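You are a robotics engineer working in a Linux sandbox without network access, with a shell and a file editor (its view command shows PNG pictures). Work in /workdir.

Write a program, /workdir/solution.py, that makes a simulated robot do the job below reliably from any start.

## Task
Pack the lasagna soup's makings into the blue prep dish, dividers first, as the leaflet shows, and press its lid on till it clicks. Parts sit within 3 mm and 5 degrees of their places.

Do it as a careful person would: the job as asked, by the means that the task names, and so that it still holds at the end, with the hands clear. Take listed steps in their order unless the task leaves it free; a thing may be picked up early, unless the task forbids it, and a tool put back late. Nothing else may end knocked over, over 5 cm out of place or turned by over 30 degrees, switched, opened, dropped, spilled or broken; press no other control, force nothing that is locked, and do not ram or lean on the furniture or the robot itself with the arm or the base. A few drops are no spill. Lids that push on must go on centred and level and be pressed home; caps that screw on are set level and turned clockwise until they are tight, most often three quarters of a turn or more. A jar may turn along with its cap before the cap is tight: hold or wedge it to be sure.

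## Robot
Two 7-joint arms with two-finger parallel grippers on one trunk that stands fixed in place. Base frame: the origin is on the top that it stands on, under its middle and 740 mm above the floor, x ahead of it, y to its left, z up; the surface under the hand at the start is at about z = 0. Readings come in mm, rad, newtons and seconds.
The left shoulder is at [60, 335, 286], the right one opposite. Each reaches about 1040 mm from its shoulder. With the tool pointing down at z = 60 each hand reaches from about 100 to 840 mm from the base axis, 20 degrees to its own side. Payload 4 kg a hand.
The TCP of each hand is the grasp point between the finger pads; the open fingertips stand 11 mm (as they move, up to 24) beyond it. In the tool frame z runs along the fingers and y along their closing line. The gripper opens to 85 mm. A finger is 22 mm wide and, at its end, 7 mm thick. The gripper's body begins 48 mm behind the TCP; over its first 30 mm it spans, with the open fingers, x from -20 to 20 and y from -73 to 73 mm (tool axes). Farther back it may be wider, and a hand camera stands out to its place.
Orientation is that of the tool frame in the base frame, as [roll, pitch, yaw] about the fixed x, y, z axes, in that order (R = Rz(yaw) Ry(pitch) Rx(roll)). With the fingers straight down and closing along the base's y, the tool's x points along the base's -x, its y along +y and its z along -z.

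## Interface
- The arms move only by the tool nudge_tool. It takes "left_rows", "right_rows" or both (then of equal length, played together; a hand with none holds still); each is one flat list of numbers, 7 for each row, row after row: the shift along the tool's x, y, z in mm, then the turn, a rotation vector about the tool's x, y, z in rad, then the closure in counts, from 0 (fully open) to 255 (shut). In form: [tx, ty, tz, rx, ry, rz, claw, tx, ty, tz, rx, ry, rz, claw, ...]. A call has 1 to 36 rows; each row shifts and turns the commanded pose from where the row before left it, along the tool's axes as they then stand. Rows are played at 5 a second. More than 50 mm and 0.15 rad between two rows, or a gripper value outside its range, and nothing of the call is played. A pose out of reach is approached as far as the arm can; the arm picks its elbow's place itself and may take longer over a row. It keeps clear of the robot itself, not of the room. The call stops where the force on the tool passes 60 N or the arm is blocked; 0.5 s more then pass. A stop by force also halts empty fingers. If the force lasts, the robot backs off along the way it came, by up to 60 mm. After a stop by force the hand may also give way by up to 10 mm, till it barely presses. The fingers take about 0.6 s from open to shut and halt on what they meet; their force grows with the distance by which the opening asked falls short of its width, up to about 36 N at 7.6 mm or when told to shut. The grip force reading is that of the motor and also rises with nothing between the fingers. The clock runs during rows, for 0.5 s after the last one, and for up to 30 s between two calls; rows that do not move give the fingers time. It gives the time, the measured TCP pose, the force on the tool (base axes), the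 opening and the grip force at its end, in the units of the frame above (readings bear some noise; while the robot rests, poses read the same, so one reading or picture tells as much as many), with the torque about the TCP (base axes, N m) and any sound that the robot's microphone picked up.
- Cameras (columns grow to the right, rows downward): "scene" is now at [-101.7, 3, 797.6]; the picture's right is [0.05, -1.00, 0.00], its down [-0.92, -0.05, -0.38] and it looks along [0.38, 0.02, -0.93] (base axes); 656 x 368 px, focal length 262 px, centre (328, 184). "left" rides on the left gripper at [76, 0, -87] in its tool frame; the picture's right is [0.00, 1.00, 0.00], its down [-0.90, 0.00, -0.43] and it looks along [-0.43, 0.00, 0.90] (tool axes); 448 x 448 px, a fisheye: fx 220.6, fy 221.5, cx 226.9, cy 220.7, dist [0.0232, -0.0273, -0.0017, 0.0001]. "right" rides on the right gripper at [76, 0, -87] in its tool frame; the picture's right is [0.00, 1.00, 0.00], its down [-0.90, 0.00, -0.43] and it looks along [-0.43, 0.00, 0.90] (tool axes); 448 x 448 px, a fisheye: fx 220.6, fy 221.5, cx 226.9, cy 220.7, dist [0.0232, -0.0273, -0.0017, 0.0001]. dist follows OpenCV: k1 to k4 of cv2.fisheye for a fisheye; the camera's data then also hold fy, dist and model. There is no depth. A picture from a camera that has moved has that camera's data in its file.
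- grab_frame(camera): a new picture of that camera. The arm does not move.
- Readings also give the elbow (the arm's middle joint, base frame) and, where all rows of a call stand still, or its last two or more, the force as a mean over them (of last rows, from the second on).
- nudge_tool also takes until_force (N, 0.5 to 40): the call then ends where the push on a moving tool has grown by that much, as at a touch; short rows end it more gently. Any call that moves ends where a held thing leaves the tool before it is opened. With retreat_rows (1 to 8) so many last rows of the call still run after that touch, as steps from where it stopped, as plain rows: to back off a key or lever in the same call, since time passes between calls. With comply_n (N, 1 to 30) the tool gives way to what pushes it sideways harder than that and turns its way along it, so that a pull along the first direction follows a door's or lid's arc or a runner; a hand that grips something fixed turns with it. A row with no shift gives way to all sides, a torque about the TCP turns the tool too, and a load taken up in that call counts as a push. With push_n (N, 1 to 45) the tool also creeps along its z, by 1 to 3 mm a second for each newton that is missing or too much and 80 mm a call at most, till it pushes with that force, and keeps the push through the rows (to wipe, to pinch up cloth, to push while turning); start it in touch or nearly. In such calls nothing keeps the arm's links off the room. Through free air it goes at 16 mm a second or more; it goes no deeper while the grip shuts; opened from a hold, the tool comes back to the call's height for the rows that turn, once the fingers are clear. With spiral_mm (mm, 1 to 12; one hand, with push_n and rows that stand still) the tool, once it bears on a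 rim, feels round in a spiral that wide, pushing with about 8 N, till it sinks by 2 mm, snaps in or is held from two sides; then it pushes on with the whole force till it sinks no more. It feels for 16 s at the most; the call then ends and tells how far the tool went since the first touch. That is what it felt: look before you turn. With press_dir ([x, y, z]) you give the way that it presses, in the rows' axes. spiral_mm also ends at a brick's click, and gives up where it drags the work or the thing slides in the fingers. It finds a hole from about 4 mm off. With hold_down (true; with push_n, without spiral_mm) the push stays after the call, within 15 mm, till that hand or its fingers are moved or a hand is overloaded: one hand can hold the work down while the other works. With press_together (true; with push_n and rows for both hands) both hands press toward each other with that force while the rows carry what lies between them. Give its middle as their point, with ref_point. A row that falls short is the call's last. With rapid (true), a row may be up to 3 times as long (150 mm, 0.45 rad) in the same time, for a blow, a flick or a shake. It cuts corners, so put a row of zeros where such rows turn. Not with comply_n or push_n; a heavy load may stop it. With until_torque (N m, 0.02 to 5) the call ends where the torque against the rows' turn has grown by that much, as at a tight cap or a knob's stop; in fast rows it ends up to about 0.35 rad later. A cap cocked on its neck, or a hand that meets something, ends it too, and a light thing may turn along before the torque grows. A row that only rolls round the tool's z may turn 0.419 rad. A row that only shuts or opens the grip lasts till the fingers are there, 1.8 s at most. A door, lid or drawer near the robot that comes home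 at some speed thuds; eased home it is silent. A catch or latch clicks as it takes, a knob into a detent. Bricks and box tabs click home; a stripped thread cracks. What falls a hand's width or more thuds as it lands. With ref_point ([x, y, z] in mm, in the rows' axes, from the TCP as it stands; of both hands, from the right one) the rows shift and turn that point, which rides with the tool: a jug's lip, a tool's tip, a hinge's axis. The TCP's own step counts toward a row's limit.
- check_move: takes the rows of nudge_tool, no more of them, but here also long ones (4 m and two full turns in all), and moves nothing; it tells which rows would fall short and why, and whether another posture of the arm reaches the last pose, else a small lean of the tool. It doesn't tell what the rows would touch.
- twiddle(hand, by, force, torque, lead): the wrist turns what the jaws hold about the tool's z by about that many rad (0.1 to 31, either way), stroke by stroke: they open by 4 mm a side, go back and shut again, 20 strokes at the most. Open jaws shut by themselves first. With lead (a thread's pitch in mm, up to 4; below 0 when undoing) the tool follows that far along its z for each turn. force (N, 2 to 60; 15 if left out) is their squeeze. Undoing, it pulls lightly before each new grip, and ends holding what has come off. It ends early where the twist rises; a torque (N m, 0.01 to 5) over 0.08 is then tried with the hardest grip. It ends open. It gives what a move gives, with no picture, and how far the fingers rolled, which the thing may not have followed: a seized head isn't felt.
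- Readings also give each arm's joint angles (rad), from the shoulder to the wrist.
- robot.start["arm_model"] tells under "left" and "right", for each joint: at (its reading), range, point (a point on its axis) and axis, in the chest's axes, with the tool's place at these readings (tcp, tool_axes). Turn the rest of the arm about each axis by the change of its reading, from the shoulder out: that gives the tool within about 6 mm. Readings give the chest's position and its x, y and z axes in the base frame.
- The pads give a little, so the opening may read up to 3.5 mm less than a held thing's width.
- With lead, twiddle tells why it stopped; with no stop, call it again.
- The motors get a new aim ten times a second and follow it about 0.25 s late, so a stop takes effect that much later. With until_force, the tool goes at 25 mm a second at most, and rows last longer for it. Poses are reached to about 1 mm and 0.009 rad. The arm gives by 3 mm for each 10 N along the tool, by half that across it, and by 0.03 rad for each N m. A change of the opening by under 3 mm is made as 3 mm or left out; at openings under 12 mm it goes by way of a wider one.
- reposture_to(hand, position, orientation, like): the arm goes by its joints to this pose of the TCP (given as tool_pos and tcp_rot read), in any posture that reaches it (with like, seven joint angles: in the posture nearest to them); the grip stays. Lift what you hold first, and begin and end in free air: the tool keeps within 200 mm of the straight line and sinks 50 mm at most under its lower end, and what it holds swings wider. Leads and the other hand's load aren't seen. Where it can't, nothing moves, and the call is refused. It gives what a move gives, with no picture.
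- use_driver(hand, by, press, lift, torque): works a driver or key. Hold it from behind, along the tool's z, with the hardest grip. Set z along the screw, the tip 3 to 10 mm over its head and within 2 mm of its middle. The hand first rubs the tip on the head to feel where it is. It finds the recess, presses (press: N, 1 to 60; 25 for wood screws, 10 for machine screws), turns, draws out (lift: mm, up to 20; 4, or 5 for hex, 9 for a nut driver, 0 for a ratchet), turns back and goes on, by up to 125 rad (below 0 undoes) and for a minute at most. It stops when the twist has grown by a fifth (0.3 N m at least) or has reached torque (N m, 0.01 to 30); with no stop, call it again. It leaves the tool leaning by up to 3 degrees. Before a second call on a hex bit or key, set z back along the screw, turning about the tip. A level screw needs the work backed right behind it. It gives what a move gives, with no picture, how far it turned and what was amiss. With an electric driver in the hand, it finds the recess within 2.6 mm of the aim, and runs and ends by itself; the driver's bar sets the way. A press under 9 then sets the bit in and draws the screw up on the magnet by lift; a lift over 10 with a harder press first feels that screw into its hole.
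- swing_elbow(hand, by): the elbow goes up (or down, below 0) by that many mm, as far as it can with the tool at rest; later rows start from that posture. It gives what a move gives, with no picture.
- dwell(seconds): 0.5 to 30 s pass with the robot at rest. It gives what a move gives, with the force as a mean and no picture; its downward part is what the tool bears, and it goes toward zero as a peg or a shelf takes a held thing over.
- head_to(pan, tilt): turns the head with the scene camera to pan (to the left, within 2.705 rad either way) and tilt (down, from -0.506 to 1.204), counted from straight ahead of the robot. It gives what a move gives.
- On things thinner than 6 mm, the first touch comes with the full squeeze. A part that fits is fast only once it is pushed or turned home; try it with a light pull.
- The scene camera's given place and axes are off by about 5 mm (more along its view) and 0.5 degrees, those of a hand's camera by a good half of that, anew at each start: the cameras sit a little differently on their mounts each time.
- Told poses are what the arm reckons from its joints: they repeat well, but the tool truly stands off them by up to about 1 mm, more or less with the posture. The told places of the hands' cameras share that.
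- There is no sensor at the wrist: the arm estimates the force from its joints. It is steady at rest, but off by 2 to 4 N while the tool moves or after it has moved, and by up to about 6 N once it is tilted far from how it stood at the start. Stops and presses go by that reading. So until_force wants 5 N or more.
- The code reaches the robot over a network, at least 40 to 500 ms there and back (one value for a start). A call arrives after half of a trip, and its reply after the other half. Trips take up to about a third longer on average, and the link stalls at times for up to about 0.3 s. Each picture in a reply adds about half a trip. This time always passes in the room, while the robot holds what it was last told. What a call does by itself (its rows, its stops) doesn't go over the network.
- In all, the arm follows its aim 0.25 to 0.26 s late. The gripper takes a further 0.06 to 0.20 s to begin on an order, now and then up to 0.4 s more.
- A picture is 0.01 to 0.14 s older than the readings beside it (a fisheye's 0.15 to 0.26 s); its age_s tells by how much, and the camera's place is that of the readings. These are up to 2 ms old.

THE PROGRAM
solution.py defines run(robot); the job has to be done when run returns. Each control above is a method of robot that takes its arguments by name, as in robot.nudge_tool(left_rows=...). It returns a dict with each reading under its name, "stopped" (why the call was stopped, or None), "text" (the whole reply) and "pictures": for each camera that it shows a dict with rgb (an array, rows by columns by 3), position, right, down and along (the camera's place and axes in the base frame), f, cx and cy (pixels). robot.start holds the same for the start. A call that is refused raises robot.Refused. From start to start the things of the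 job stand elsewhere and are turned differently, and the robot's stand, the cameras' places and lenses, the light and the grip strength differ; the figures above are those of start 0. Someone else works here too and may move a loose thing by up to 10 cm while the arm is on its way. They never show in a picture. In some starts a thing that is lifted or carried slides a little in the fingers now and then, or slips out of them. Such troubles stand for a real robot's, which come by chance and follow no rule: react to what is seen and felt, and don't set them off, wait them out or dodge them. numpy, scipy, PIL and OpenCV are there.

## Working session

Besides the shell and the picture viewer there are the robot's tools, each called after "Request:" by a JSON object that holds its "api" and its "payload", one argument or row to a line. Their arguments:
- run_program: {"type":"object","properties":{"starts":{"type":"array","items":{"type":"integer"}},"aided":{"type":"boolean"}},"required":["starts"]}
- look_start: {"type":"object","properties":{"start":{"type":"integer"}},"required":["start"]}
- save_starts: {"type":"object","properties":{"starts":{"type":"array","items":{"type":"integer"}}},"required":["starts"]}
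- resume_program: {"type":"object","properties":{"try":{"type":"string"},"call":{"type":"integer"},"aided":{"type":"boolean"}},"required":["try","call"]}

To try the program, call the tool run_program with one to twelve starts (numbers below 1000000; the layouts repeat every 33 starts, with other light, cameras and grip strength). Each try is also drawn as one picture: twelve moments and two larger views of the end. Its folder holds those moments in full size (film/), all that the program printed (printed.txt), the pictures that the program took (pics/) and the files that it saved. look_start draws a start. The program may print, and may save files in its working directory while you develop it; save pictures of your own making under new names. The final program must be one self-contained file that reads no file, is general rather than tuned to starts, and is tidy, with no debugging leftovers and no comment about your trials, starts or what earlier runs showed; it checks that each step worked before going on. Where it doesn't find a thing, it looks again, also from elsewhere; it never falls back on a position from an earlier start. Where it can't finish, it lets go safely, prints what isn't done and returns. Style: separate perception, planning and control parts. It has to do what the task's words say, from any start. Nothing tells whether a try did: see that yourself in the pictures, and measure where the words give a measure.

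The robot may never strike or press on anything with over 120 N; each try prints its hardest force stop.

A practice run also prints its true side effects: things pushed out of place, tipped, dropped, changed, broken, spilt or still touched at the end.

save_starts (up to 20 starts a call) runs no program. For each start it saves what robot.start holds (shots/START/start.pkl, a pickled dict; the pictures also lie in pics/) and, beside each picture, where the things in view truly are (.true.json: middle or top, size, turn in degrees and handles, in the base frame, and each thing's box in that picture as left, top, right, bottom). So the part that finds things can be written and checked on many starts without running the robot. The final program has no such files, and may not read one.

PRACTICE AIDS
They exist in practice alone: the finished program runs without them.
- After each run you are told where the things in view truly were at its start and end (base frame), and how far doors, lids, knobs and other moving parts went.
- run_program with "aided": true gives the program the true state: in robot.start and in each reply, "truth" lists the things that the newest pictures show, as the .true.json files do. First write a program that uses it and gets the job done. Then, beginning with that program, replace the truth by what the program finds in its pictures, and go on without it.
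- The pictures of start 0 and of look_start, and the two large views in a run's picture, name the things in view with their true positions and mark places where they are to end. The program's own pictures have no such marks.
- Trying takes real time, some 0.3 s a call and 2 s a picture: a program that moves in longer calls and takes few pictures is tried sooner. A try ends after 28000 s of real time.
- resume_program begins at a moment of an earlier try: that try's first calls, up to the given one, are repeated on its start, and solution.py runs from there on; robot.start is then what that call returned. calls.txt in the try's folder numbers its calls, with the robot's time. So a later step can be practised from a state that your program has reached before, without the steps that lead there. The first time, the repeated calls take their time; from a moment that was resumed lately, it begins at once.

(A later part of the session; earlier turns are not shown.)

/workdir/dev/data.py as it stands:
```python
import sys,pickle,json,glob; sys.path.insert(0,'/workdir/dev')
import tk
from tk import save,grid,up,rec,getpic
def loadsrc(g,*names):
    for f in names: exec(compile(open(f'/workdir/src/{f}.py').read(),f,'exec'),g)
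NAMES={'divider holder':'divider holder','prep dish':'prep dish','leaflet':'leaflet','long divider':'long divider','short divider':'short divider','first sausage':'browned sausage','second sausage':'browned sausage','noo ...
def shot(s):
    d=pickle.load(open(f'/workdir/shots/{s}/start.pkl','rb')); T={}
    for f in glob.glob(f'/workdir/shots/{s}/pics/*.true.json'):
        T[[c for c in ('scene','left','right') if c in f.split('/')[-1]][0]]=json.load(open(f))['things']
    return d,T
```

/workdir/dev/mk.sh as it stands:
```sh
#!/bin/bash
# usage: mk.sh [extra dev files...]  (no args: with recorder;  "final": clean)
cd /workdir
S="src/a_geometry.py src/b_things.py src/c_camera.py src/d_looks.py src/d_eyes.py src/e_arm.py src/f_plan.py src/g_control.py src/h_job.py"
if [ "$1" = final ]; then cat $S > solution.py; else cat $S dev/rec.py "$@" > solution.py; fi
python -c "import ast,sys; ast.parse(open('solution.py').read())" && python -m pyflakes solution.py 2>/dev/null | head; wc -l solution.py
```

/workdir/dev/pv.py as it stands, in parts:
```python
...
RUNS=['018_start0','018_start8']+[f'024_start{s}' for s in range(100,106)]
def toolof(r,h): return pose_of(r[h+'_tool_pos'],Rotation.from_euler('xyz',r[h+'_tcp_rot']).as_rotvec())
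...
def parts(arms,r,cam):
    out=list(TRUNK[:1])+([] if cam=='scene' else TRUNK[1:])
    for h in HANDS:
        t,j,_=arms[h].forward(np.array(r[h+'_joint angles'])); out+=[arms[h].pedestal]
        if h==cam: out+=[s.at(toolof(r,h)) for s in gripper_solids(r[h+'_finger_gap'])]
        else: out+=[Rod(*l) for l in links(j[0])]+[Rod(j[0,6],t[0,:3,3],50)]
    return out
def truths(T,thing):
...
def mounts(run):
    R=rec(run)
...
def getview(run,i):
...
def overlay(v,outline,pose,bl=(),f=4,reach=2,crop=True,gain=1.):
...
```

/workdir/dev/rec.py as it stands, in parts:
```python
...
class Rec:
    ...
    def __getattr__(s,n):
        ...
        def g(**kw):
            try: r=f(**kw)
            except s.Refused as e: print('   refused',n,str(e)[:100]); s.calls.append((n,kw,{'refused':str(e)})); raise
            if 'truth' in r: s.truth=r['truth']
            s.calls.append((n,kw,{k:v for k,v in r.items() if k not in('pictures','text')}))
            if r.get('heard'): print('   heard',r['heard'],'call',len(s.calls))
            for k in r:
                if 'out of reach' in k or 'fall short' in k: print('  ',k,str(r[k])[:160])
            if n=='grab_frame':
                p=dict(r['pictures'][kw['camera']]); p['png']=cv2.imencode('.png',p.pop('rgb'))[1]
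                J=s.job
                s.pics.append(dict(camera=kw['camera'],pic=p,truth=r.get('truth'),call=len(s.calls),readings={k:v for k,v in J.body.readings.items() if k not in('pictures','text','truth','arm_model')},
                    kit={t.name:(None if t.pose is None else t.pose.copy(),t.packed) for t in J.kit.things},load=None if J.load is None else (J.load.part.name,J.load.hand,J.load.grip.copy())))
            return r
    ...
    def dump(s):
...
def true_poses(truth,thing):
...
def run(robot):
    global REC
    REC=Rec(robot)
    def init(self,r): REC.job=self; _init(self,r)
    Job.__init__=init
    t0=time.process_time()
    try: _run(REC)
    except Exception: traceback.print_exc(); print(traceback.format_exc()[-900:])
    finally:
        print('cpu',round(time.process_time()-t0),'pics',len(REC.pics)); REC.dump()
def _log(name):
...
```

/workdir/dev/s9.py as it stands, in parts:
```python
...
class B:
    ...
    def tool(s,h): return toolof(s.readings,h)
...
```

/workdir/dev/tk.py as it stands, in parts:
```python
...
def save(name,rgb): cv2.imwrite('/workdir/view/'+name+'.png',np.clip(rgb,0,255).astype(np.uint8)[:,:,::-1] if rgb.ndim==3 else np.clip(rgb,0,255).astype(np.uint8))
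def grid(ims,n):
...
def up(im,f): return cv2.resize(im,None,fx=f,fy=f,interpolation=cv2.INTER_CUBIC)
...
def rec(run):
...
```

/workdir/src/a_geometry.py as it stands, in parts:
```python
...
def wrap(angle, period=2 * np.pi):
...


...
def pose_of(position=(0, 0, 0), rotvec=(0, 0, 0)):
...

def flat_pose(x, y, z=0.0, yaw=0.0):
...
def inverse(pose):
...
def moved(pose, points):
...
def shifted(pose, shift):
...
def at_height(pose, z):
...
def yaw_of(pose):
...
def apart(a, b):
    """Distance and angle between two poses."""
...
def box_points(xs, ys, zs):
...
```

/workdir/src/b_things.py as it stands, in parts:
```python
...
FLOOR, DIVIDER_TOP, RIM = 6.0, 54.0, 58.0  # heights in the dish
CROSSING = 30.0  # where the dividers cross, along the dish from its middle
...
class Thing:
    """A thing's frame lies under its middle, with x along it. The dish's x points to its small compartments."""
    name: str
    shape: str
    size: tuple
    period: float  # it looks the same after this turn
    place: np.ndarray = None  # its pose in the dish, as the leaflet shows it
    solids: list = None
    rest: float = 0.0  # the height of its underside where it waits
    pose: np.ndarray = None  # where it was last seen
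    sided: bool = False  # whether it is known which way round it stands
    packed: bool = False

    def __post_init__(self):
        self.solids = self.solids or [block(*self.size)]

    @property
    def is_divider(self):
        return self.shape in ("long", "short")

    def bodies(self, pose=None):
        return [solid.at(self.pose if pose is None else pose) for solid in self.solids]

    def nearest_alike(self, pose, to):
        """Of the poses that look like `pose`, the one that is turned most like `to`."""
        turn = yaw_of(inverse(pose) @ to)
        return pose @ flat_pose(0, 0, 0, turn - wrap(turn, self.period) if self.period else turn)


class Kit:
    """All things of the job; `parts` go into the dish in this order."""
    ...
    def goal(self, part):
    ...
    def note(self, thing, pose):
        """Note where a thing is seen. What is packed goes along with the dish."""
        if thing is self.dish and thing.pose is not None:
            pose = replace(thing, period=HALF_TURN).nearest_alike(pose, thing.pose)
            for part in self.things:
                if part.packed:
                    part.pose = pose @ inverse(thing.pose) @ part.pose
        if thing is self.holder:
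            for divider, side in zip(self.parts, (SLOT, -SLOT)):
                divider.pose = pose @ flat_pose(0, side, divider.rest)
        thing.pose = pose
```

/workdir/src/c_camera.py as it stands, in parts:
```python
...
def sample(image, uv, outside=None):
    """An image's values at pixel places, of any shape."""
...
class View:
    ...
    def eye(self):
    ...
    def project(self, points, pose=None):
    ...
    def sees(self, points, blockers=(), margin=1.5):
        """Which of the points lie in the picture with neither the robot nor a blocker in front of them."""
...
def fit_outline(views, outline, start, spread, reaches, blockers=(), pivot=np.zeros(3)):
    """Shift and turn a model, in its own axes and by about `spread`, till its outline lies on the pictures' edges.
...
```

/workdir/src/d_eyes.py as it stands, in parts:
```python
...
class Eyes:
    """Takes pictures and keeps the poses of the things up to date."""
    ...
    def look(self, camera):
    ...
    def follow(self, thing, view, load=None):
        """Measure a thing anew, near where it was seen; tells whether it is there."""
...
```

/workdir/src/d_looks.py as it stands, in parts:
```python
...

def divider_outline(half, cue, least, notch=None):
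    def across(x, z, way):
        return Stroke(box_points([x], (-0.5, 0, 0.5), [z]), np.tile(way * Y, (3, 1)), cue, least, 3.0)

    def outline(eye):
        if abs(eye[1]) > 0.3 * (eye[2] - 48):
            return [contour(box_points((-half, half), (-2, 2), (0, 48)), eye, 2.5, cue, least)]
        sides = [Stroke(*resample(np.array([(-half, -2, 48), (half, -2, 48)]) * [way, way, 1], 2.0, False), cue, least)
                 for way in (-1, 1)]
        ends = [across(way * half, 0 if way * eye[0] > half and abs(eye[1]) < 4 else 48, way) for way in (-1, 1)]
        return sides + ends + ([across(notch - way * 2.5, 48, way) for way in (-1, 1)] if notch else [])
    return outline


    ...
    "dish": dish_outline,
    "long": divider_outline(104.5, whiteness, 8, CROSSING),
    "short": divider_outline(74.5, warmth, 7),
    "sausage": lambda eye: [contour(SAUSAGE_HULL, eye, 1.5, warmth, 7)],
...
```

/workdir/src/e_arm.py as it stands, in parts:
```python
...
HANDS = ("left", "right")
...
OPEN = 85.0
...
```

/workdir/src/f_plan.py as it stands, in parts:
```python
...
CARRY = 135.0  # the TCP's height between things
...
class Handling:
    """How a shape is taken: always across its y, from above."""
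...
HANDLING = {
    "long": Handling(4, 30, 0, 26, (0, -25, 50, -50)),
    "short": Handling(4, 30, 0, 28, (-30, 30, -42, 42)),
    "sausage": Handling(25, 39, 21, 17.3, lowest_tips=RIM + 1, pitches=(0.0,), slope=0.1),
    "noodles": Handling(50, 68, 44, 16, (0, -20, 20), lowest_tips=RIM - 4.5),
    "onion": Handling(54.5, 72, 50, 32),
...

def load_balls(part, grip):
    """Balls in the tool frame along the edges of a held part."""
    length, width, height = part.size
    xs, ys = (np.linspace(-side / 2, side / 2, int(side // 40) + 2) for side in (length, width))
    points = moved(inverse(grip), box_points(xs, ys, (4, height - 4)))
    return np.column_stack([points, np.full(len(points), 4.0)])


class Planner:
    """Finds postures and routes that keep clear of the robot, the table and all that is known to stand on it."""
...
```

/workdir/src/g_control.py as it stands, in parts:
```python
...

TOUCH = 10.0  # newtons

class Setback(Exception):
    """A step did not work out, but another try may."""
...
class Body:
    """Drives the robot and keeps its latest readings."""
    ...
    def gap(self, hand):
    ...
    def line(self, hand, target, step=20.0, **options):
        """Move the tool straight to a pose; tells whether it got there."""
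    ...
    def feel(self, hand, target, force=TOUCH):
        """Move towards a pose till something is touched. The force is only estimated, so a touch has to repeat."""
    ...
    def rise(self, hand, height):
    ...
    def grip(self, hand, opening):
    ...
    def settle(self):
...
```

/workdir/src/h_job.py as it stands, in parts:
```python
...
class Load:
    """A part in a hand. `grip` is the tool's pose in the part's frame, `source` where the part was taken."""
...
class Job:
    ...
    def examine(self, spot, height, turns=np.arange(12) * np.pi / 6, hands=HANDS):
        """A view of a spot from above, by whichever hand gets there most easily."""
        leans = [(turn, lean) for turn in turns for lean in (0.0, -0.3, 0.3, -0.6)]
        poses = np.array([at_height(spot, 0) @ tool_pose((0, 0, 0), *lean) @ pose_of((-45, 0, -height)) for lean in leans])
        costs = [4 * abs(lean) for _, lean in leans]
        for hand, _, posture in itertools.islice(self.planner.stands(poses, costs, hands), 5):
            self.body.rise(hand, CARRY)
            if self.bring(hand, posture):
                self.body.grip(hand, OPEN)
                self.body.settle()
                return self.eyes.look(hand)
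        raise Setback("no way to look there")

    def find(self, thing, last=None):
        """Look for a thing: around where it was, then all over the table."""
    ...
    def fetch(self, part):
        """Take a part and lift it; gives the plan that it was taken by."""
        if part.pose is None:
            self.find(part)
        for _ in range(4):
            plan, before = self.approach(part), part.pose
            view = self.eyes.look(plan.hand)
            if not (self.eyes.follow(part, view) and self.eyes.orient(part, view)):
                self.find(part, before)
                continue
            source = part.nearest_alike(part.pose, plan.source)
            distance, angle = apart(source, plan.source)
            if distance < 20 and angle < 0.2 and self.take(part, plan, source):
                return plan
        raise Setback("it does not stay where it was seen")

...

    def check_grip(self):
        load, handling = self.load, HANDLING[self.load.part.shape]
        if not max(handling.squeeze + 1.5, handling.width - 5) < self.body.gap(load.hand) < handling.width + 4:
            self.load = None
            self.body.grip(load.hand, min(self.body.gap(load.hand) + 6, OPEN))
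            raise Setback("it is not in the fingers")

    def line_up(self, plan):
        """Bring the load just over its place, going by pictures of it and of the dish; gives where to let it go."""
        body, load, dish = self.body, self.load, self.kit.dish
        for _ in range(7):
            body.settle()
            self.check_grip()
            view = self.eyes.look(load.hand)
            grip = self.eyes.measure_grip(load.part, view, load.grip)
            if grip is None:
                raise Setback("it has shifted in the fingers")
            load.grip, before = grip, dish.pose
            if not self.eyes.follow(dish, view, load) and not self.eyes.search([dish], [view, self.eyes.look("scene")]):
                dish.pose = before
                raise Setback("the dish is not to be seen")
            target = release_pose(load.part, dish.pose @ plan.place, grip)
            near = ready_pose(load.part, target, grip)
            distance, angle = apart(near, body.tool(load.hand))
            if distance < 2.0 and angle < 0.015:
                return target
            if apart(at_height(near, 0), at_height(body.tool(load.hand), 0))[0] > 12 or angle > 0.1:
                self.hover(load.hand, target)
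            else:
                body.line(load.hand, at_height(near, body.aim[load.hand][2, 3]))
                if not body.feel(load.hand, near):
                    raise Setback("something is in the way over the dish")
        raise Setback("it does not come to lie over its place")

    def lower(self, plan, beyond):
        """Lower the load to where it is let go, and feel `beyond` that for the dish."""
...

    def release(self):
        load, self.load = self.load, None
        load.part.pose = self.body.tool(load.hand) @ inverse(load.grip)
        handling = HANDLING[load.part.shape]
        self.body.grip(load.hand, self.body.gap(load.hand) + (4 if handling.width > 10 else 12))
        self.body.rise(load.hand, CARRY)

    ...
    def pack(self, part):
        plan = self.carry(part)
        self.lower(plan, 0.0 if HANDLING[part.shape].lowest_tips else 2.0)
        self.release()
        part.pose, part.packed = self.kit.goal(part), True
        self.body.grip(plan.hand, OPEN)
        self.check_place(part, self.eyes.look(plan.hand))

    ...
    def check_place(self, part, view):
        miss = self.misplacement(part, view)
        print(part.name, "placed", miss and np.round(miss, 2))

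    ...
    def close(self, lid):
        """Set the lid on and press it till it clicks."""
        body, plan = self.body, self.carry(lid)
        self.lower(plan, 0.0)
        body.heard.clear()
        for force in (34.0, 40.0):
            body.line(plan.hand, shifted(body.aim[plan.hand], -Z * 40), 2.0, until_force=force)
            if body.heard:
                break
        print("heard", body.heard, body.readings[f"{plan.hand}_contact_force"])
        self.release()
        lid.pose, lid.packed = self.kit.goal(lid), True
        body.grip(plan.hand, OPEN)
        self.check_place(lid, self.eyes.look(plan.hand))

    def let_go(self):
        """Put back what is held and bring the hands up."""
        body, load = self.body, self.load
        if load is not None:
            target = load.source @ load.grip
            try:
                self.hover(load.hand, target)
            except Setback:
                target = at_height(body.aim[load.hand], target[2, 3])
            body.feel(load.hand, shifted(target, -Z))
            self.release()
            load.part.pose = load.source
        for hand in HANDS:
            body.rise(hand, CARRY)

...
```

Request:
{"api": "resume_program", "payload": {
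  "try": "025_start0",
  "call": 29,
  "aided": true
}}

```text
start 0: the program ran to its end; ended at 249 s after 203 calls; force stops 0; side effects: prep long is still touched; picture: runs/026_start0/film.png
truly, at the start (base frame, mm): prep dish middle [432.0, -75.0, 29.0], turned -76.0 degrees; long divider middle [186.0, -227.0, 30.0], turned -100.0 degrees; short divider middle [138.0, -219.0, 30.0], turned -100.0 degrees; browned sausage middle [441.0, 355.0, 19.0], turned -52.0 degrees; browned sausage middle [482.0, 384.0, 19.0], turned -57.0 degrees; lasagna noodle bundle middle [269.0, 196.0, 13.0], turned -39.0 degrees; onion tub middle [205.0, 11.0, 21.0], turned 68.0 degrees; spinach tub middle [500.0, 192.0, 21.0], turned 180.0 degrees; dish lid middle [501.0, -392.0, 17.0], turned -34.0 degrees; leaflet middle [700.0, 17.0, 133.0], turned -94.0 degrees; oblong plate middle [461.0, 370.0, 6.0], turned -55.0 degrees; divider holder middle [162.0, -223.0, 10.0], turned -100.0 degrees
truly, at the end (base frame, mm): prep dish middle [432.0, -75.0, 29.0], turned -76.0 degrees; long divider middle [507.0, -56.0, 94.0], turned -76.0 degrees; short divider middle [138.0, -219.0, 30.0], turned -100.0 degrees; browned sausage middle [441.0, 355.0, 19.0], turned -52.0 degrees; browned sausage middle [482.0, 384.0, 19.0], turned -57.0 degrees; lasagna noodle bundle middle [269.0, 196.0, 13.0], turned -39.0 degrees; onion tub middle [205.0, 11.0, 21.0], turned 68.0 degrees; spinach tub middle [500.0, 192.0, 21.0], turned 180.0 degrees; dish lid middle [501.0, -392.0, 17.0], turned -34.0 degrees; leaflet middle [700.0, 17.0, 133.0], turned -94.0 degrees; divider holder middle [162.0, -223.0, 10.0], turned -100.0 degrees; oblong plate middle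 [461.0, 370.0, 6.0], turned -55.0 degrees
(0, 0) [0. 0.] z57 t0 [0. 0.] d[0. 0.] F1 | z52 t0 [0. 0.] d[0. 0.] F1 | z49 t0 [0. 0.] d[0. 0.] F0 | z44 t0 [0. 0.] d[0. 0.] F1
(0, 0.6) [-0.7  1.2] z57 t0 [-0.7  1.2] d[0. 0.] F1 | z53 t0 [-0.7  1.2] d[0. 0.] F0 | z49 t0 [0.2 1. ] d[0. 0.] F1 | z45 t0 [-0.7  1.2] d[0. 0.] F1
(0, -1) [-0.2 -1. ] z56 t0 [-0.2 -1. ] d[0. 0.] F1 | z52 t0 [-0.2 -1. ] d[0. 0.] F1 | z48 t0 [0. 0.] d[0. 0.] F-0 | z44 t0 [0. 0.] d[0. 0.] F1
(0, 1.4) [0.2 1. ] z56 t0 [1.2 0.7] d[0. 0.] F1 | z52 t0 [0.2 1. ] d[0. 0.] F-0 | z47 t0 [0.2 1. ] d[0. 0.] F-0 | z44 t0 [0.2 1. ] d[0. 0.] F2
(0, -1.8) [ 0.5 -2.2] z56 t0 [-0.5 -1.9] d[0. 0.] F-1 | z52 t0 [-0.5 -1.9] d[0. 0.] F0 | z49 t0 [0. 0.] d[0. 0.] F1 | z44 t0 [0. 0.] d[0. 0.] F1
(0, 2.3) [0.2 1. ] z56 t0 [0.5 1.9] d[0. 0.] F0 | z53 t0 [0.5 1.9] d[0. 0.] F2 | z49 t0 [0.2 1. ] d[0. 0.] F1 | z44 t0 [0.2 1. ] d[0. 0.] F-0
(0, -3) [ 0.5 -2.2] z56 t0 [ 0.5 -2.2] d[0. 0.] F0 | z52 t0 [ 0.5 -2.2] d[0. 0.] F1 | z48 t1 [0. 0.] d[0. 0.] F2 | z44 t1 [0. 0.] d[0. 0.] F2
   square 0 -> 0 z 58.0 tcp 109.0 [-1.7, -1.0, 0.6] dish [0. 0.]
(0.5, 0) [ 1.  -0.2] z56 t0 [ 1.  -0.2] d[0. 0.] F-0 | z53 t0 [ 1.  -0.2] d[0. 0.] F2 | z51 t2 [ 1.  -0.2] d[0. 0.] F5
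   square 1 -> 0 z 58.0 tcp 108.7 [-2.6, 0.0, 2.0] dish [0. 0.]
(-0.8, 0) [-1.   0.2] z56 t0 [-1.   0.2] d[0. 0.] F2 | z52 t0 [0. 0.] d[0. 0.] F-0 | z48 t0 [0. 0.] d[0. 0.] F0 | z44 t0 [0. 0.] d[0. 0.] F-1
(1.1, 0) [ 1.  -0.2] z56 t0 [ 1.9 -0.5] d[0. 0.] F-0 | z53 t1 [2.2 0.5] d[0. 0.] F2 | z51 t2 [1.2 0.7] d[0. 0.] F7
   square 1 -> 0 z 58.0 tcp 108.6 [-1.0, 0.7, 0.3] dish [0. 0.]
(-1.5, 0) [-1.   0.2] z56 t0 [-2.2 -0.5] d[0. 0.] F-0 | z52 t1 [-1.   0.2] d[0. 0.] F0 | z48 t0 [-1.   0.2] d[0. 0.] F1 | z45 t1 [-1.   0.2] d[0. 0.] F1
   square 0 -> 0 z 58.0 tcp 108.7 [-0.4, -0.5, -0.4] dish [0. 0.]
(2, 0) [2.2 0.5] z56 t0 [2.2 0.5] d[0. 0.] F0 | z53 t1 [2.2 0.5] d[0. 0.] F5 | z51 t2 [1.2 0.7] d[0. 0.] F9
   square 1 -> 0 z 58.0 tcp 108.3 [-1.8, -0.9, -0.4] dish [0. 0.]
```

```bash
cd /workdir; cat > dev/state.py <<'E'
"""usage: state.py RUN CALL -> prints python source that restores a Job at that moment (dev only)"""
from pv import *
import base64,zlib
run,call=sys.argv[1],int(sys.argv[2]); R=rec(run)
p=[p for p in R['pics'] if p['call']<=call+1][-1]
st={k:v for k,v in R['start'].items() if k not in('pictures','truth','text')}
for n,kw,r in R['calls'][:call]:
    if 'left_tool_pos' in r: st.update({k:v for k,v in r.items() if k!='truth'})
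opening={}
for n,kw,r in R['calls'][:call]:
    for h in HANDS:
        if n=='nudge_tool' and h+'_rows' in kw: opening[h]=(255-kw[h+'_rows'][-1])/3
S=dict(start=st,kit=p['kit'],load=p['load'],mounts=mounts(run)[0],opening=opening)
print(f"STATE=pickle.loads(__import__('zlib').decompress(__import__('base64').b64decode({base64.b64encode(zlib.compress(pickle.dumps(S)))!r})))")
print('''
def restore(robot):
    global REC
    REC=Rec(robot); REC.start=STATE['start']; J=Job.__new__(Job); REC.job=J
    J.kit,J.body=Kit(),Body(REC); J.planner=Planner(J.body.arms,J.kit,J.body.posture); J.body.opening.update(STATE['opening'])
    J.eyes=E=Eyes.__new__(Eyes); E.body,E.kit,E.mounts,E.first_views,E.refuted=J.body,J.kit,STATE['mounts'],[],[]
    by={t.name:t for t in J.kit.things}
    for n,(pose,packed) in STATE['kit'].items(): by[n].pose,by[n].packed=pose,packed
    J.kit.dish.sided=True; l=STATE['load']; J.load=l and Load(by[l[0]],l[1],l[2],by[l[0]].pose)
    return J
def tell(name,J):
    D=[t for t in REC.truth if t['name']=='prep dish']; out=[]
    for t in REC.truth:
        if name in t['name']: out.append(f"{moved(inverse(flat_pose(*D[0]['centre'][:2],0,np.radians(D[0]['yaw']))),t['centre']).round(1) if D else t['centre']} yaw {t['yaw']-(D[0]['yaw'] if D else 0):.0f} tilt {t['tilt']}")
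    return ' '.join(out)
''')
E
cd dev; python state.py 025_start0 29 > /tmp/st.py; cat > x11.py <<'E'
def run(robot):
    J=restore(robot); b=J.body; L=J.load; h=L.hand; dish=J.kit.dish; part=L.part; half=part.size[0]/2
    from types import SimpleNamespace as NS
    place=min([part.place@flat_pose(0,0,0,a) for a in (0,np.pi)],key=lambda p:apart(dish.pose@p@L.grip,b.tool(h))[1])
    for ex,ey in TRIALS:
        J.line_up(NS(place=place)); goal=dish.pose@place@pose_of((ex,ey,0)); D0=dish.pose; out=[]
        def at(x,z,tilt): return goal@pose_of((half+x,0,z-FLOOR),Y*-tilt*-1)@pose_of((-half,0,0))@L.grip
        for x,z,t in PATH:
            b.line(h,at(x,z,t),3.0); J.eyes.look(h); out.append(f"{np.round((inverse(at(x,z,t))@b.tool(h))[:3,3],1)} F{(goal[:3,:3].T@b.readings[h+'_contact_force']).round()[[0,2]]} t{tell(part.name,J)[-2:]}")
        v=J.eyes.look(h); J.eyes.follow(dish,v,L)
        print((ex,ey),*out[1:],'dish',(inverse(D0@place)@dish.pose@place)[:2,3].round(1),np.degrees(yaw_of(inverse(D0)@dish.pose)).round(1))
        b.line(h,shifted(b.aim[h],Z*28),10)
        if not out[-1].endswith(' 0'):
            s=goal@pose_of((0,77.5,RIM-FLOOR+8))@L.grip; b.line(h,s); b.line(h,shifted(s,-Z*20),3,until_force=15); b.line(h,s); b.line(h,goal@pose_of((0,0,RIM-FLOOR+8))@L.grip)
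    REC.dump()
E
cat > /tmp/p.py <<'E'
TRIALS=[(0,0),(1,0),(-1,0),(2,1),(-2,-1),(3,0),(-1,1.5),(0,-1.5)]
T=.05
PATH=[(-2.5,60,T),(-2.5,50,T),(2.5,50,T),(2,50,T),(2,44,0)]
E
./mk.sh /tmp/st.py /tmp/p.py dev/x11.py
```

```text
1715 solution.py
```

Request:
{"api": "resume_program", "payload": {
  "try": "025_start0",
  "call": 29,
  "aided": true
}}

```text
start 0: the program ran to its end; ended at 203 s after 144 calls; force stops 0; side effects: prep long is still touched; picture: runs/027_start0/film.png
truly, at the start (base frame, mm): prep dish middle [432.0, -75.0, 29.0], turned -76.0 degrees; long divider middle [186.0, -227.0, 30.0], turned -100.0 degrees; short divider middle [138.0, -219.0, 30.0], turned -100.0 degrees; browned sausage middle [441.0, 355.0, 19.0], turned -52.0 degrees; browned sausage middle [482.0, 384.0, 19.0], turned -57.0 degrees; lasagna noodle bundle middle [269.0, 196.0, 13.0], turned -39.0 degrees; onion tub middle [205.0, 11.0, 21.0], turned 68.0 degrees; spinach tub middle [500.0, 192.0, 21.0], turned 180.0 degrees; dish lid middle [501.0, -392.0, 17.0], turned -34.0 degrees; leaflet middle [700.0, 17.0, 133.0], turned -94.0 degrees; oblong plate middle [461.0, 370.0, 6.0], turned -55.0 degrees; divider holder middle [162.0, -223.0, 10.0], turned -100.0 degrees
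truly, at the end (base frame, mm): prep dish middle [433.0, -79.0, 29.0], turned -76.0 degrees; long divider middle [431.0, -77.0, 89.0], turned -76.0 degrees; short divider middle [138.0, -219.0, 30.0], turned -100.0 degrees; browned sausage middle [441.0, 355.0, 19.0], turned -52.0 degrees; browned sausage middle [482.0, 384.0, 19.0], turned -57.0 degrees; lasagna noodle bundle middle [269.0, 196.0, 13.0], turned -39.0 degrees; onion tub middle [205.0, 11.0, 21.0], turned 68.0 degrees; spinach tub middle [500.0, 192.0, 21.0], turned 180.0 degrees; dish lid middle [501.0, -392.0, 17.0], turned -34.0 degrees; leaflet middle [700.0, 17.0, 133.0], turned -94.0 degrees; divider holder middle [162.0, -223.0, 10.0], turned -100.0 degrees
(0, 0) [-0.1 -0.1  0.2] F[-1.  0.] t 3 [-0.   0.3 -0.2] F[-1. -0.] t 3 [ 0.5  0.2 -0.1] F[-2. -0.] t 3 [-0.1 -0.  -0.2] F[1. 0.] t 0 dish [-0.1  0.1] 0.0
(1, 0) [0.  0.3 0.3] F[-2. -0.] t 3 [-1.1 -0.  -0.2] F[-3. -1.] t 3 [-0.6  0.1 -0.1] F[-3. -1.] t 3 [-0.  -0.  -0.6] F[0. 1.] t 0 dish [-0.1 -0.2] 0.1
(-1, 0) [-0.1  0.6  0.4] F[2. 2.] t 3 [-0.1  0.5  0.3] F[0. 1.] t 3 [0.3 0.5 0.2] F[0. 1.] t 3 [ 0.6 -0.1 -0.6] F[2. 1.] t 0 dish [-0.1  0. ] -0.0
(2, 1) [-0.9  0.4  0.1] F[-0. -1.] t 3 [-2.   0.  -0.7] F[-4.  1.] t 3 [-0.3 -0.7  0.4] F[-5.  2.] t 3 [0.5 0.4 1.1] F[-4.  1.] t 1 dish [ 1.2 -0. ] 0.1
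(-2, -1) [-0.4  0.2  0.2] F[-0.  1.] t 3 [ 0.  -0.1  0.4] F[-2.  1.] t 3 [ 0.4 -0.1  0.2] F[-2.  1.] t 3 [ 1.8 -0.1 -1.2] F[4. 2.] t 0 dish [ 0.2 -0.4] -0.1
(3, 0) [-0.3 -0.1  0.1] F[0. 0.] t 3 [-2.5 -0.5 -0.5] F[-5.  1.] t 3 [-0.3 -0.1  0.4] F[-7.  2.] t 3 [ 1.3 -0.1  1. ] F[-4.  1.] t 0 dish [3.2 0. ] 0.1
(-1, 1.5) [0.5 0.7 0.3] F[1. 1.] t 3 [ 0.4  0.7 -0.3] F[-2. -0.] t 3 [ 0.9  0.7 -0.5] F[-2. -0.] t 3 [1.4 1.4 0.1] F[1. 1.] t 0 dish [-0.2 -0.4] 0.0
(0, -1.5) [0.7 0.6 0.4] F[ 1. -2.] t 3 [-0.  -0.1 -0.1] F[-2.  1.] t 3 [ 0.5 -0.1 -0.1] F[-2.  0.] t 3 [ 0.9 -0.6 -0.3] F[0. 2.] t 1 dish [-0.1 -0. ] 0.0
```

```bash
cd /workdir/dev; cat > v4.py <<'E'
from pv import *
run=sys.argv[1]; R=rec(run); kit=Kit(); by={t.name:t for t in kit.things}; ims=[]
for i in map(int,sys.argv[2:]):
    p=R['pics'][i]; v=getview(run,i); im=None
    for e in R['events']:
        if e['pic']!=i or e['name'] is None: continue
        t=by[e['name']]; r=e['result']
        pose=v.tool@inverse(r) if e['kind']=='measure_grip' and r is not None else r if isinstance(r,np.ndarray) else e['pose']
        if pose is None or e['kind']=='orient' or t.shape not in OUTLINES: continue
        tr=truths(p['truth'],t)
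        if tr: q=min(tr,key=lambda x:apart(x[0],pose)[0])[0]; print(i,e['kind'],t.name,'truth in est frame',(inverse(pose)@q)[:3,3],np.degrees(wrap(yaw_of(inverse(pose)@q),np.pi)).round(1))
        o=overlay(v,OUTLINES[t.shape],pose,f=3,crop=False)
        if im is None: im=o
        else: m=(o==(255,0,0)).all(-1)|(o==(0,255,0)).all(-1); im[m]=o[m]
    ims.append(im if im is not None else up(v.rgb.clip(0,255),3).astype(np.uint8))
save('a',grid(ims,min(len(ims),2)))
E
python v4.py 025_start0 4 5 6; grep -n "def save\|def grid" -A3 tk.py | head; python v4.py 025_start0 6 >/dev/null
```

```text
4 measure_grip long divider truth in est frame [-1.73 -0.42 -0.7 ] 0.3
4 follow prep dish truth in est frame [-0.01 -0.84  0.  ] 0.1
5 measure_grip long divider truth in est frame [-2.07 -0.56 -0.9 ] 0.3
5 follow prep dish truth in est frame [ 0.04 -1.03  0.  ] 0.0
6 follow prep dish truth in est frame [ 0.06 -0.77  0.  ] 0.2
6 measure_in_dish long divider truth in est frame [-2.12 -0.99  0.  ] 0.3
27:def save(name,rgb): cv2.imwrite('/workdir/view/'+name+'.png',np.clip(rgb,0,255).astype(np.uint8)[:,:,::-1] if rgb.ndim==3 else np.clip(rgb,0,255).astype(np.uint8))
28:def grid(ims,n):
29-    h=max(i.shape[0] for i in ims); w=max(i.shape[1] for i in ims)
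30-    ims=[cv2.copyMakeBorder(i,0,h-i.shape[0],0,w-i.shape[1],0) for i in ims]
31-    while len(ims)%n: ims.append(np.zeros_like(ims[0]))
```

```bash
cd /workdir/dev; python v4.py 025_start0 5 >/dev/null; python -c "
import cv2; im=cv2.imread('../view/a.png'); cv2.imwrite('../view/a.png',im[100:1100,250:1100])"
```

```text
(no output)
```

View /workdir/view/a.png

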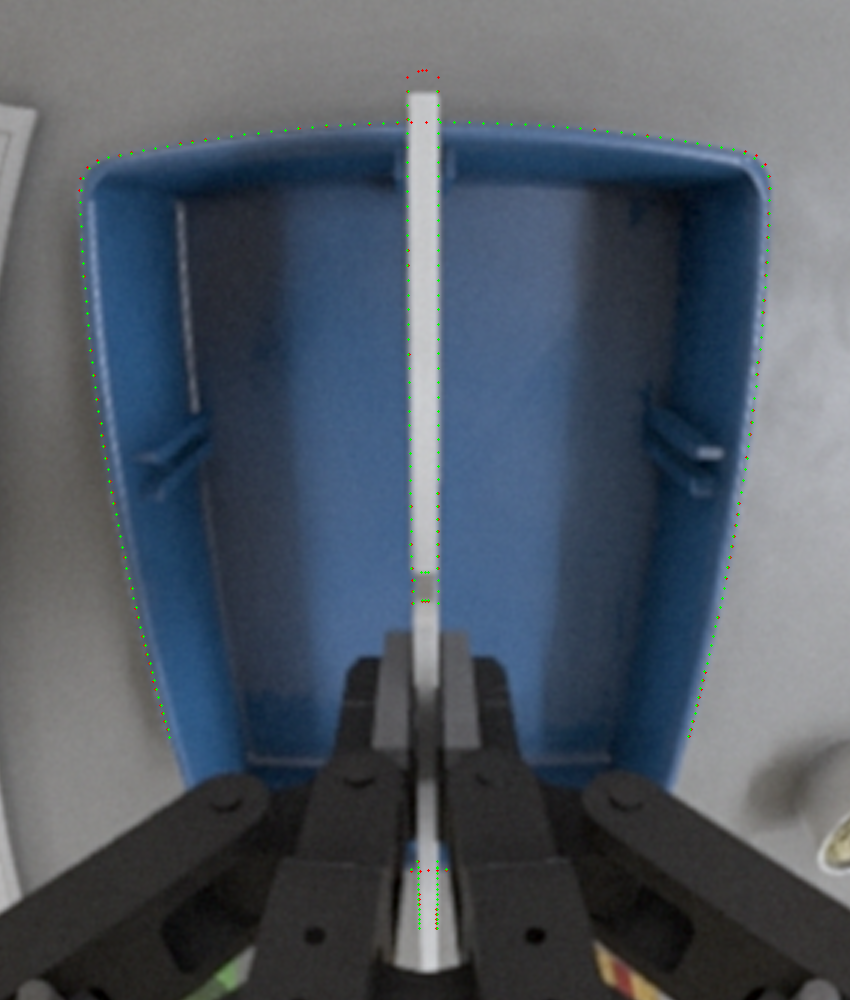

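```bash
cd /workdir/dev; cat > v5.py <<'E'
from pv import *
kit=Kit(); L=kit.parts[0]; best=[]
for run in RUNS+['025_start0']:
    for i,p in enumerate(rec(run)['pics']):
        if p['camera']=='scene': continue
        for t in kit.parts[:2]:
            for q,T in truths(p['truth'],t):
                if p['kit'][t.name][1] or T['tilt']>1: continue
                cam=toolof(p['readings'],p['camera'])@M0; e=moved(inverse(q),cam[:3,3]); d=np.linalg.norm(e-[0,0,24]); c=moved(inverse(cam),q[:3,3])
                if c[2]/np.linalg.norm(c)>.7: best.append((abs(e[1])/d/d,run,i,t.name,q,t))
ims=[]
for s,run,i,n,q,t in sorted(best,key=lambda b:-b[0])[:4]:
    v=getview(run,i); h=t.size[0]/2+8; xs,zs=np.arange(-h,h,.2),np.arange(56,-4,-.2); side=np.sign(moved(inverse(q),v.eye)[1])*2
    P=np.stack(np.broadcast_arrays(xs[None],side,zs[:,None]),-1); ims.append(sample(v.rgb,v.project(moved(q,P)))); print(run,i,n,moved(inverse(q),v.eye))
v=getview('025_start0',5); z=cv2.resize(v.rgb[212:245,190:260],None,fx=9,fy=9,interpolation=cv2.INTER_CUBIC)
save('a',grid(ims[:3]+[z],1))
E
python v5.py
```

```text
018_start8 4 short divider [ 48.78  49.15 136.96]
025_start0 3 short divider [ 76.75  49.27 138.83]
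024_start103 12 short divider [-80.23  53.09 137.87]
024_start100 4 short divider [-75.19  46.98 138.82]
```

View /workdir/view/a.png

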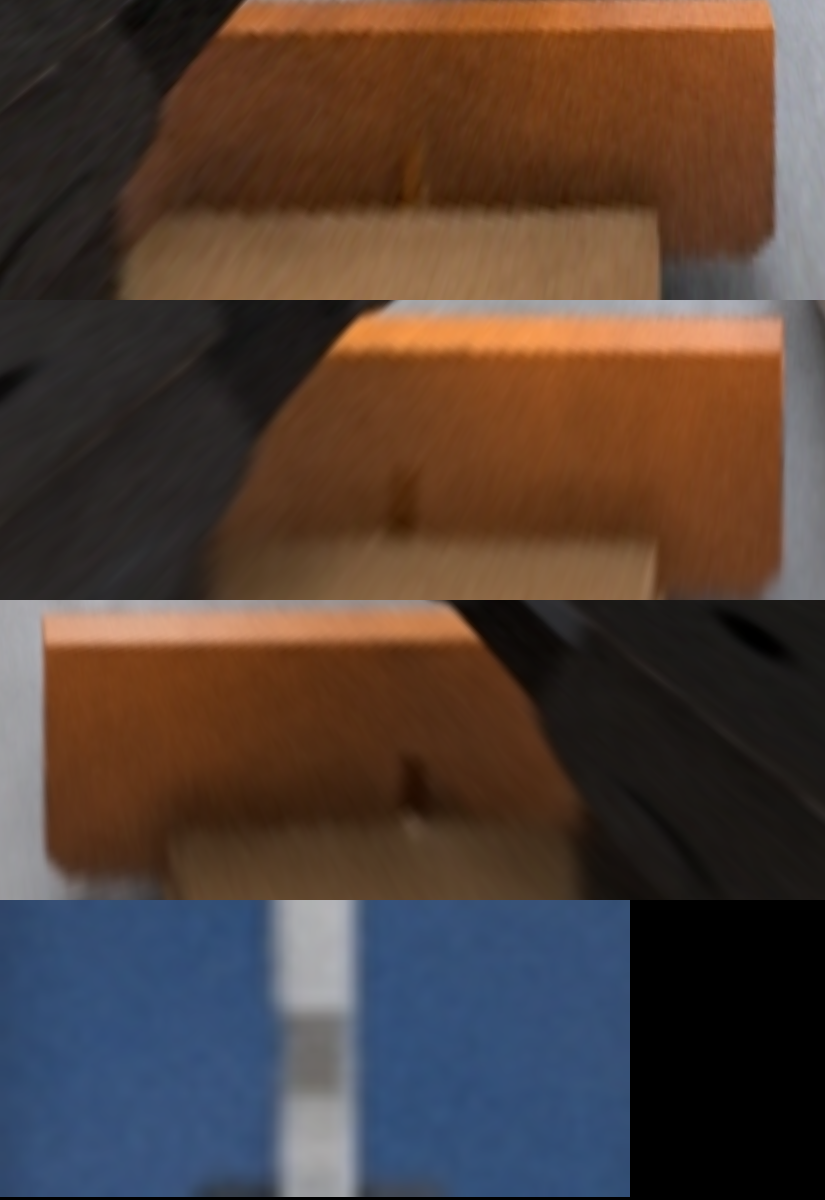

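```bash
cd /workdir/dev; cat > s12.py <<'E'
from pv import *
kit=Kit()
for t in kit.parts[:2]:
  half=t.size[0]/2; cue=whiteness if t.shape=='long' else warmth
  for run in RUNS+['025_start0']:
    for i,p in enumerate(rec(run)['pics'][:22]):
        if p['camera']=='scene': continue
        for q,T in truths(p['truth'],t):
            if T['tilt']>0: continue
            v=getview(run,i); q=at_height(q,T['foot_top_z'][0]); e=moved(inverse(q),v.eye)
            if abs(e[1])>4 or p['kit'][t.name][1]: continue
            if run=='018_start8' and t.shape=='short': continue
            q=fit_outline([v],lambda eye:OUTLINES[t.shape](eye)[:2],q,(0,2,0,0,0,.02),(6,3,2)).pose
            xs=np.arange(-half-12,half+12,.1); P=box_points(xs,(-.7,0,.7),[48]); pr=cue(sample(v.rgb,v.project(moved(q,P)))).reshape(-1,3).mean(1); ok=v.sees(moved(q,P)).reshape(-1,3).all(1)
            g=ndimage.gaussian_filter1d(pr,4,order=1); out=[]
            for x0,s in [(-half,1),(half,-1)]+([(27.5,-1),(32.5,1)] if t.shape=='long' else []):
                m=np.abs(xs-x0)<5
                out.append(f"{xs[m][(s*g[m]).argmax()]-x0:5.1f}" if ok[m].all() else '    -')
            if any('-' != o.strip() for o in out) and not(out[0].strip()=='-' and out[1].strip()=='-'): print(t.shape,run[-4:],i,'L' if p['load'] else ' ','eye',e.round(),T['foot_top_z'][0],*out)
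E
python s12.py | awk '{k=$1 $2 $4 $5 $6 $7 $8; if(!(k in s)){s[k]=1; print}}' | cut -c1-120
```

```text
long art0 3   eye [ 77.  -1. 217.] 6.0   1.0  -0.5   1.4   2.0
long art0 4   eye [ 77.  -1. 139.] 6.0     -  -0.3   2.5   1.9
long art0 5 L eye [ 78.  -1. 139.] 84.0     -  -0.7     -   1.9
long art8 3   eye [ 50.   1. 215.] 6.0   1.7  -0.5   3.3   2.6
long t100 3   eye [-75.  -2. 217.] 6.0  -0.0  -2.7  -3.5  -0.3
long t100 4   eye [-75.  -1. 139.] 6.0   0.1     -  -4.2  -0.0
long t100 5 L eye [-73.  -1. 140.] 83.0   1.9     -     -     -
long t101 5 L eye [ 78.  -4. 138.] 85.0     -  -0.6     -   1.7
long t102 1   eye [-232.   -4.  480.] 6.0  -0.0     -  -2.2   0.9
long t102 3   eye [-75.  -1. 215.] 6.0   0.4     -  -2.3   2.0
long t102 4   eye [-75.  -1. 137.] 6.0   0.7     -  -1.8   2.0
long t102 5 L eye [-74.  -1. 138.] 84.0   0.6     -     -     -
long t102 6 L eye [-74.  -2. 138.] 64.0   1.0     -     -     -
long t103 1   eye [-224.   -2.  480.] 6.0   1.1  -0.5  -1.7   1.3
long t103 3   eye [-80.   3. 216.] 6.0   0.6  -0.9  -2.4   1.8
long t103 4   eye [-80.   2. 138.] 6.0   0.4     -  -2.7   1.4
long t103 5 L eye [-79.   2. 138.] 84.0   1.3     -     -     -
long t103 6 L eye [-79.   3. 139.] 64.0   1.0     -     -     -
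long t103 11   eye [-79.   1. 216.] 6.0   1.2  -0.4  -1.8   2.7
long t103 12   eye [-80.   3. 138.] 6.0   1.1     -  -2.0   2.0
long t103 13 L eye [-81.   1. 138.] 84.0   0.4     -     -     -
long t103 14 L eye [-80.   2. 137.] 65.0   1.2     -     -     -
long t104 3   eye [ 75.  -3. 217.] 6.0   1.1  -0.2   1.8   1.2
long t104 4   eye [ 75.  -3. 138.] 6.0     -  -0.8   2.5   2.5
long t105 3   eye [ 75.   3. 216.] 6.0  -0.4  -0.6  -2.7   1.9
long t105 4   eye [ 74.   3. 138.] 6.0     -  -0.9   2.0   1.8
long t105 5 L eye [ 74.   3. 141.] 81.0     -  -1.8   1.5   1.4
long t105 6 L eye [ 75.   3. 141.] 65.0     -  -0.8     -   2.1
long t105 12   eye [ 75.   1. 216.] 6.0   0.5  -0.3   2.0   2.3
long t105 13   eye [ 75.   3. 138.] 6.0     -  -0.3   2.5   2.3
long art0 2   eye [ 81.   4. 217.] 6.0   0.6  -0.5   1.7   1.6
long art0 3   eye [ 77.   1. 139.] 6.0     -  -0.5   2.4   2.0
long art0 4 L eye [ 79.  -0. 139.] 84.0     -  -1.3     -     -
long art0 5 L eye [ 79.  -1. 140.] 64.0     -  -0.9     -     -
short art0 8   eye [ 36.  -1. 217.] 6.0   0.8  -0.8
short art0 9   eye [ 35.  -1. 140.] 6.0   1.1  -1.3
short art0 10 L eye [ 36.  -0. 141.] 82.0     -  -0.5
short t100 8   eye [105.   1. 216.] 6.0   1.1   5.0
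short t100 9   eye [105.   1. 140.] 6.0     -  -1.9
short t100 10   eye [ 91.   2. 217.] 6.0   1.5   2.5
short t100 11   eye [104.   2. 140.] 6.0     -  -1.4
short t100 12 L eye [104.   1. 140.] 83.0     -  -1.4
short t100 13 L eye [106.   1. 140.] 65.0     -  -0.2
short t101 8   eye [107.  -4. 218.] 6.0   2.6   1.0
short t101 9   eye [107.  -4. 141.] 6.0     -   0.4
short t101 10 L eye [107.  -4. 141.] 82.0     -  -0.2
short t102 8   eye [-104.   -1.  216.] 6.0   0.1     -
short t102 9   eye [-104.   -1.  139.] 6.0  -0.0     -
short t102 10 L eye [-104.   -1.  139.] 83.0   0.1     -
short t102 11 L eye [-104.   -2.  140.] 65.0   0.9     -
short t103 16   eye [111.  -3. 217.] 6.0  -0.0  -0.4
short t103 17   eye [111.  -3. 139.] 6.0     -   0.1
short t105 10 L eye [-384.    3.  198.] 6.0  -3.5     -
short t105 11 L eye [-384.    2.  198.] 6.0  -4.0     -
short t105 14 L eye [-385.    2.  215.] 6.0   3.5     -
short t105 15 L eye [-384.    2.  202.] 6.0  -4.7     -
short t105 18   eye [-105.   -2.  139.] 6.0   0.8     -
short art0 7   eye [ 42.   1. 217.] 6.0   0.9  -0.6
short art0 8   eye [ 35.   0. 140.] 6.0   0.7  -1.3
short art0 9 L eye [ 36.  -1. 141.] 82.0     -  -0.4
```

```bash
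cd /workdir; python - <<'E'
s=open('src/d_looks.py').read()
s=s.replace('''        ends = [across(way * half, 0 if way * eye[0] > half and abs(eye[1]) < 4 else 48, way) for way in (-1, 1)]
        return sides + ends + ([across(notch - way * 2.5, 48, way) for way in (-1, 1)] if notch else [])''','''        ends = [across(way * half, 4 if way * eye[0] > half and abs(eye[1]) < 4 else 48, way) for way in (-1, 1)]
        way = np.sign(CROSSING - eye[0])
        return sides + ends + [across(CROSSING - way * 4.5, 48, way)] * notched''')
s=s.replace("least, notch=None)","least, notched)").replace("(104.5, whiteness, 8, CROSSING)","(103.9, whiteness, 8, True)").replace("(74.5, warmth, 7)","(73.9, warmth, 7, False)")
open('src/d_looks.py','w').write(s)

s=open('src/f_plan.py').read()
s=s.replace('''def load_balls(''','''def threading(part, target, grip):
    """Tool poses that lead a divider into its grooves: one corner dips in, feels for its wall, and the other follows."""
    goal, way = target @ inverse(grip), np.sign(grip[0, 3]) or 1.0
    hinge, tilt = pose_of((way * part.size[0] / 2, 0, 11)), way * 16 / part.size[0]
    steps = ((-2.5, RIM + 4, tilt), (-2.5, RIM - 11, tilt), (2.5, RIM - 11, tilt), (1.2, RIM - 15, 0), (0.8, FLOOR - 2, 0))
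    return [goal @ pose_of((way * along, 0, height - FLOOR)) @ hinge @ pose_of(rotvec=Y * pitch) @ inverse(hinge) @ grip
            for along, height, pitch in steps]


def load_balls(''')
s=s.replace('Handling(4, 30, 0, 28, (-30, 30, -42, 42))','Handling(4, 30, 0, 28, (30, -30, 42, -42))')
open('src/f_plan.py','w').write(s)

s=open('src/h_job.py').read()
a=s.index("    def check_grip(self):"); b=s.index("    def line_up(")
s=s[:a]+'''    def holds(self):
        """Whether the load is still in the fingers. If not, it is noted as lost under the hand."""
        load, handling = self.load, HANDLING[self.load.part.shape]
        if max(handling.squeeze + 1.5, handling.width - 5) < self.body.gap(load.hand) < handling.width + 4:
            return True
        self.load, load.part.lost = None, True
        load.part.pose = flat_pose(*self.body.tool(load.hand)[:2, 3], load.part.rest)
        self.body.grip(load.hand, min(self.body.gap(load.hand) + 6, OPEN))
        return False

    def check_grip(self):
        if not self.holds():
            raise Setback("it is not in the fingers")

'''+s[b:]
s=s.replace('''        if part.pose is None:
            self.find(part)
        for _ in range(4):''','''        if part.pose is None or part.lost:
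            self.find(part, part.pose)
        for _ in range(4):''')
s=s.replace('''    def release(self):''','''    def thread(self, plan):
        """Slide the held divider down its grooves to the dish's floor."""
        body, load = self.body, self.load
        for _ in range(4):
            target = self.line_up(plan)
            *steps, last = threading(load.part, target, load.grip)
            if all(body.feel(load.hand, step) for step in steps):
                body.feel(load.hand, last, FIRM)
            self.check_grip()
            if body.tool(load.hand)[2, 3] < target[2, 3] + 2.5:
                return
            print(f"{load.part.name}: caught {body.tool(load.hand)[2, 3] - target[2, 3]:.0f} mm over its place")
            self.square(plan)
        raise Setback("it does not go in")

    def square(self, plan):
        """Press the held divider's lower edge on the dish's rim, so that it sits level in the fingers again."""
        body, load, dish = self.body, self.load, self.kit.dish
        on_rim = dish.pose @ pose_of((0, 77.5, RIM - FLOOR) if load.part.shape == "long" else (77.5, 0, RIM - FLOOR)) @ plan.place
        body.rise(load.hand, CARRY + 15)
        body.line(load.hand, at_height(on_rim @ load.grip, CARRY + 15))
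        if not body.feel(load.hand, shifted(on_rim @ load.grip, -Z * 9), FIRM):
            load.grip = inverse(on_rim) @ body.tool(load.hand)
        body.line(load.hand, shifted(body.aim[load.hand], Z * 9))

    def release(self):''')
s=s.replace('''        self.lower(plan, 0.0 if HANDLING[part.shape].lowest_tips else 2.0)
''','''        if part.is_divider:
            self.thread(plan)
        else:
            self.lower(plan, 0.0 if HANDLING[part.shape].lowest_tips else 2.0)
''')
s=s.replace('''        if load is not None:
            target = load.source''','''        body.settle()
        if load is not None and self.holds():
            target = load.source''')
open('src/h_job.py','w').write(s)
s=open('src/g_control.py').read()
s=s.replace("TOUCH = 10.0  # newtons","TOUCH, FIRM = 10.0, 16.0  # newtons")
open('src/g_control.py','w').write(s)
s=open('src/b_things.py').read()
s=s.replace("    packed: bool = False\n","    packed: bool = False\n    lost: bool = False  # it has fallen from the hand, near `pose`\n").replace("        thing.pose = pose\n","        thing.pose, thing.lost = pose, False\n")
open('src/b_things.py','w').write(s)

s=open('dev/rec.py').read()
s=s.replace("        print('cpu'","        verdict(); print('cpu'")
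s+='''def verdict():
    T=REC.truth; kit=Kit(); D=true_poses(T,kit.dish)
    if not D: return
    out=[]
    for t in (*kit.parts,kit.lid):
        tr=true_poses(T,t)
        if not tr: out.append(t.shape+' ?'); continue
        q,x=min(((inverse(D[0][0]@t.place)@q,x) for q,x in tr),key=lambda a:np.linalg.norm(a[0][:3,3]))
        out.append(f"{t.shape[:4]}({q[0,3]:.1f},{q[1,3]:.1f},{x['foot_top_z'][0]-t.place[2,3]:.0f}|{np.degrees(wrap(yaw_of(q),t.period)) if t.period else 0:.0f},{x['tilt']})")
    print('TRUE',*out)
'''
open('dev/rec.py','w').write(s)
s=open('src/h_job.py').read()
s=s.replace('''        print(part.name, "placed", miss and np.round(miss, 2))''','''        if miss is None or miss[0] > 2 or miss[1] > 0.05:
            print(part.name, "placed", miss and np.round(miss, 2))''').replace('''        print("heard", body.heard, body.readings[f"{plan.hand}_contact_force"])\n''','')
s=s.replace("for force in (34.0, 40.0):","for force in (40.0, 40.0):")
open('src/h_job.py','w').write(s)
E
sed -i "s/if r.get('heard'): print/if r.get('heard') and r['heard']!='snap': print/" dev/rec.py; dev/mk.sh
```

```text
1737 solution.py
```

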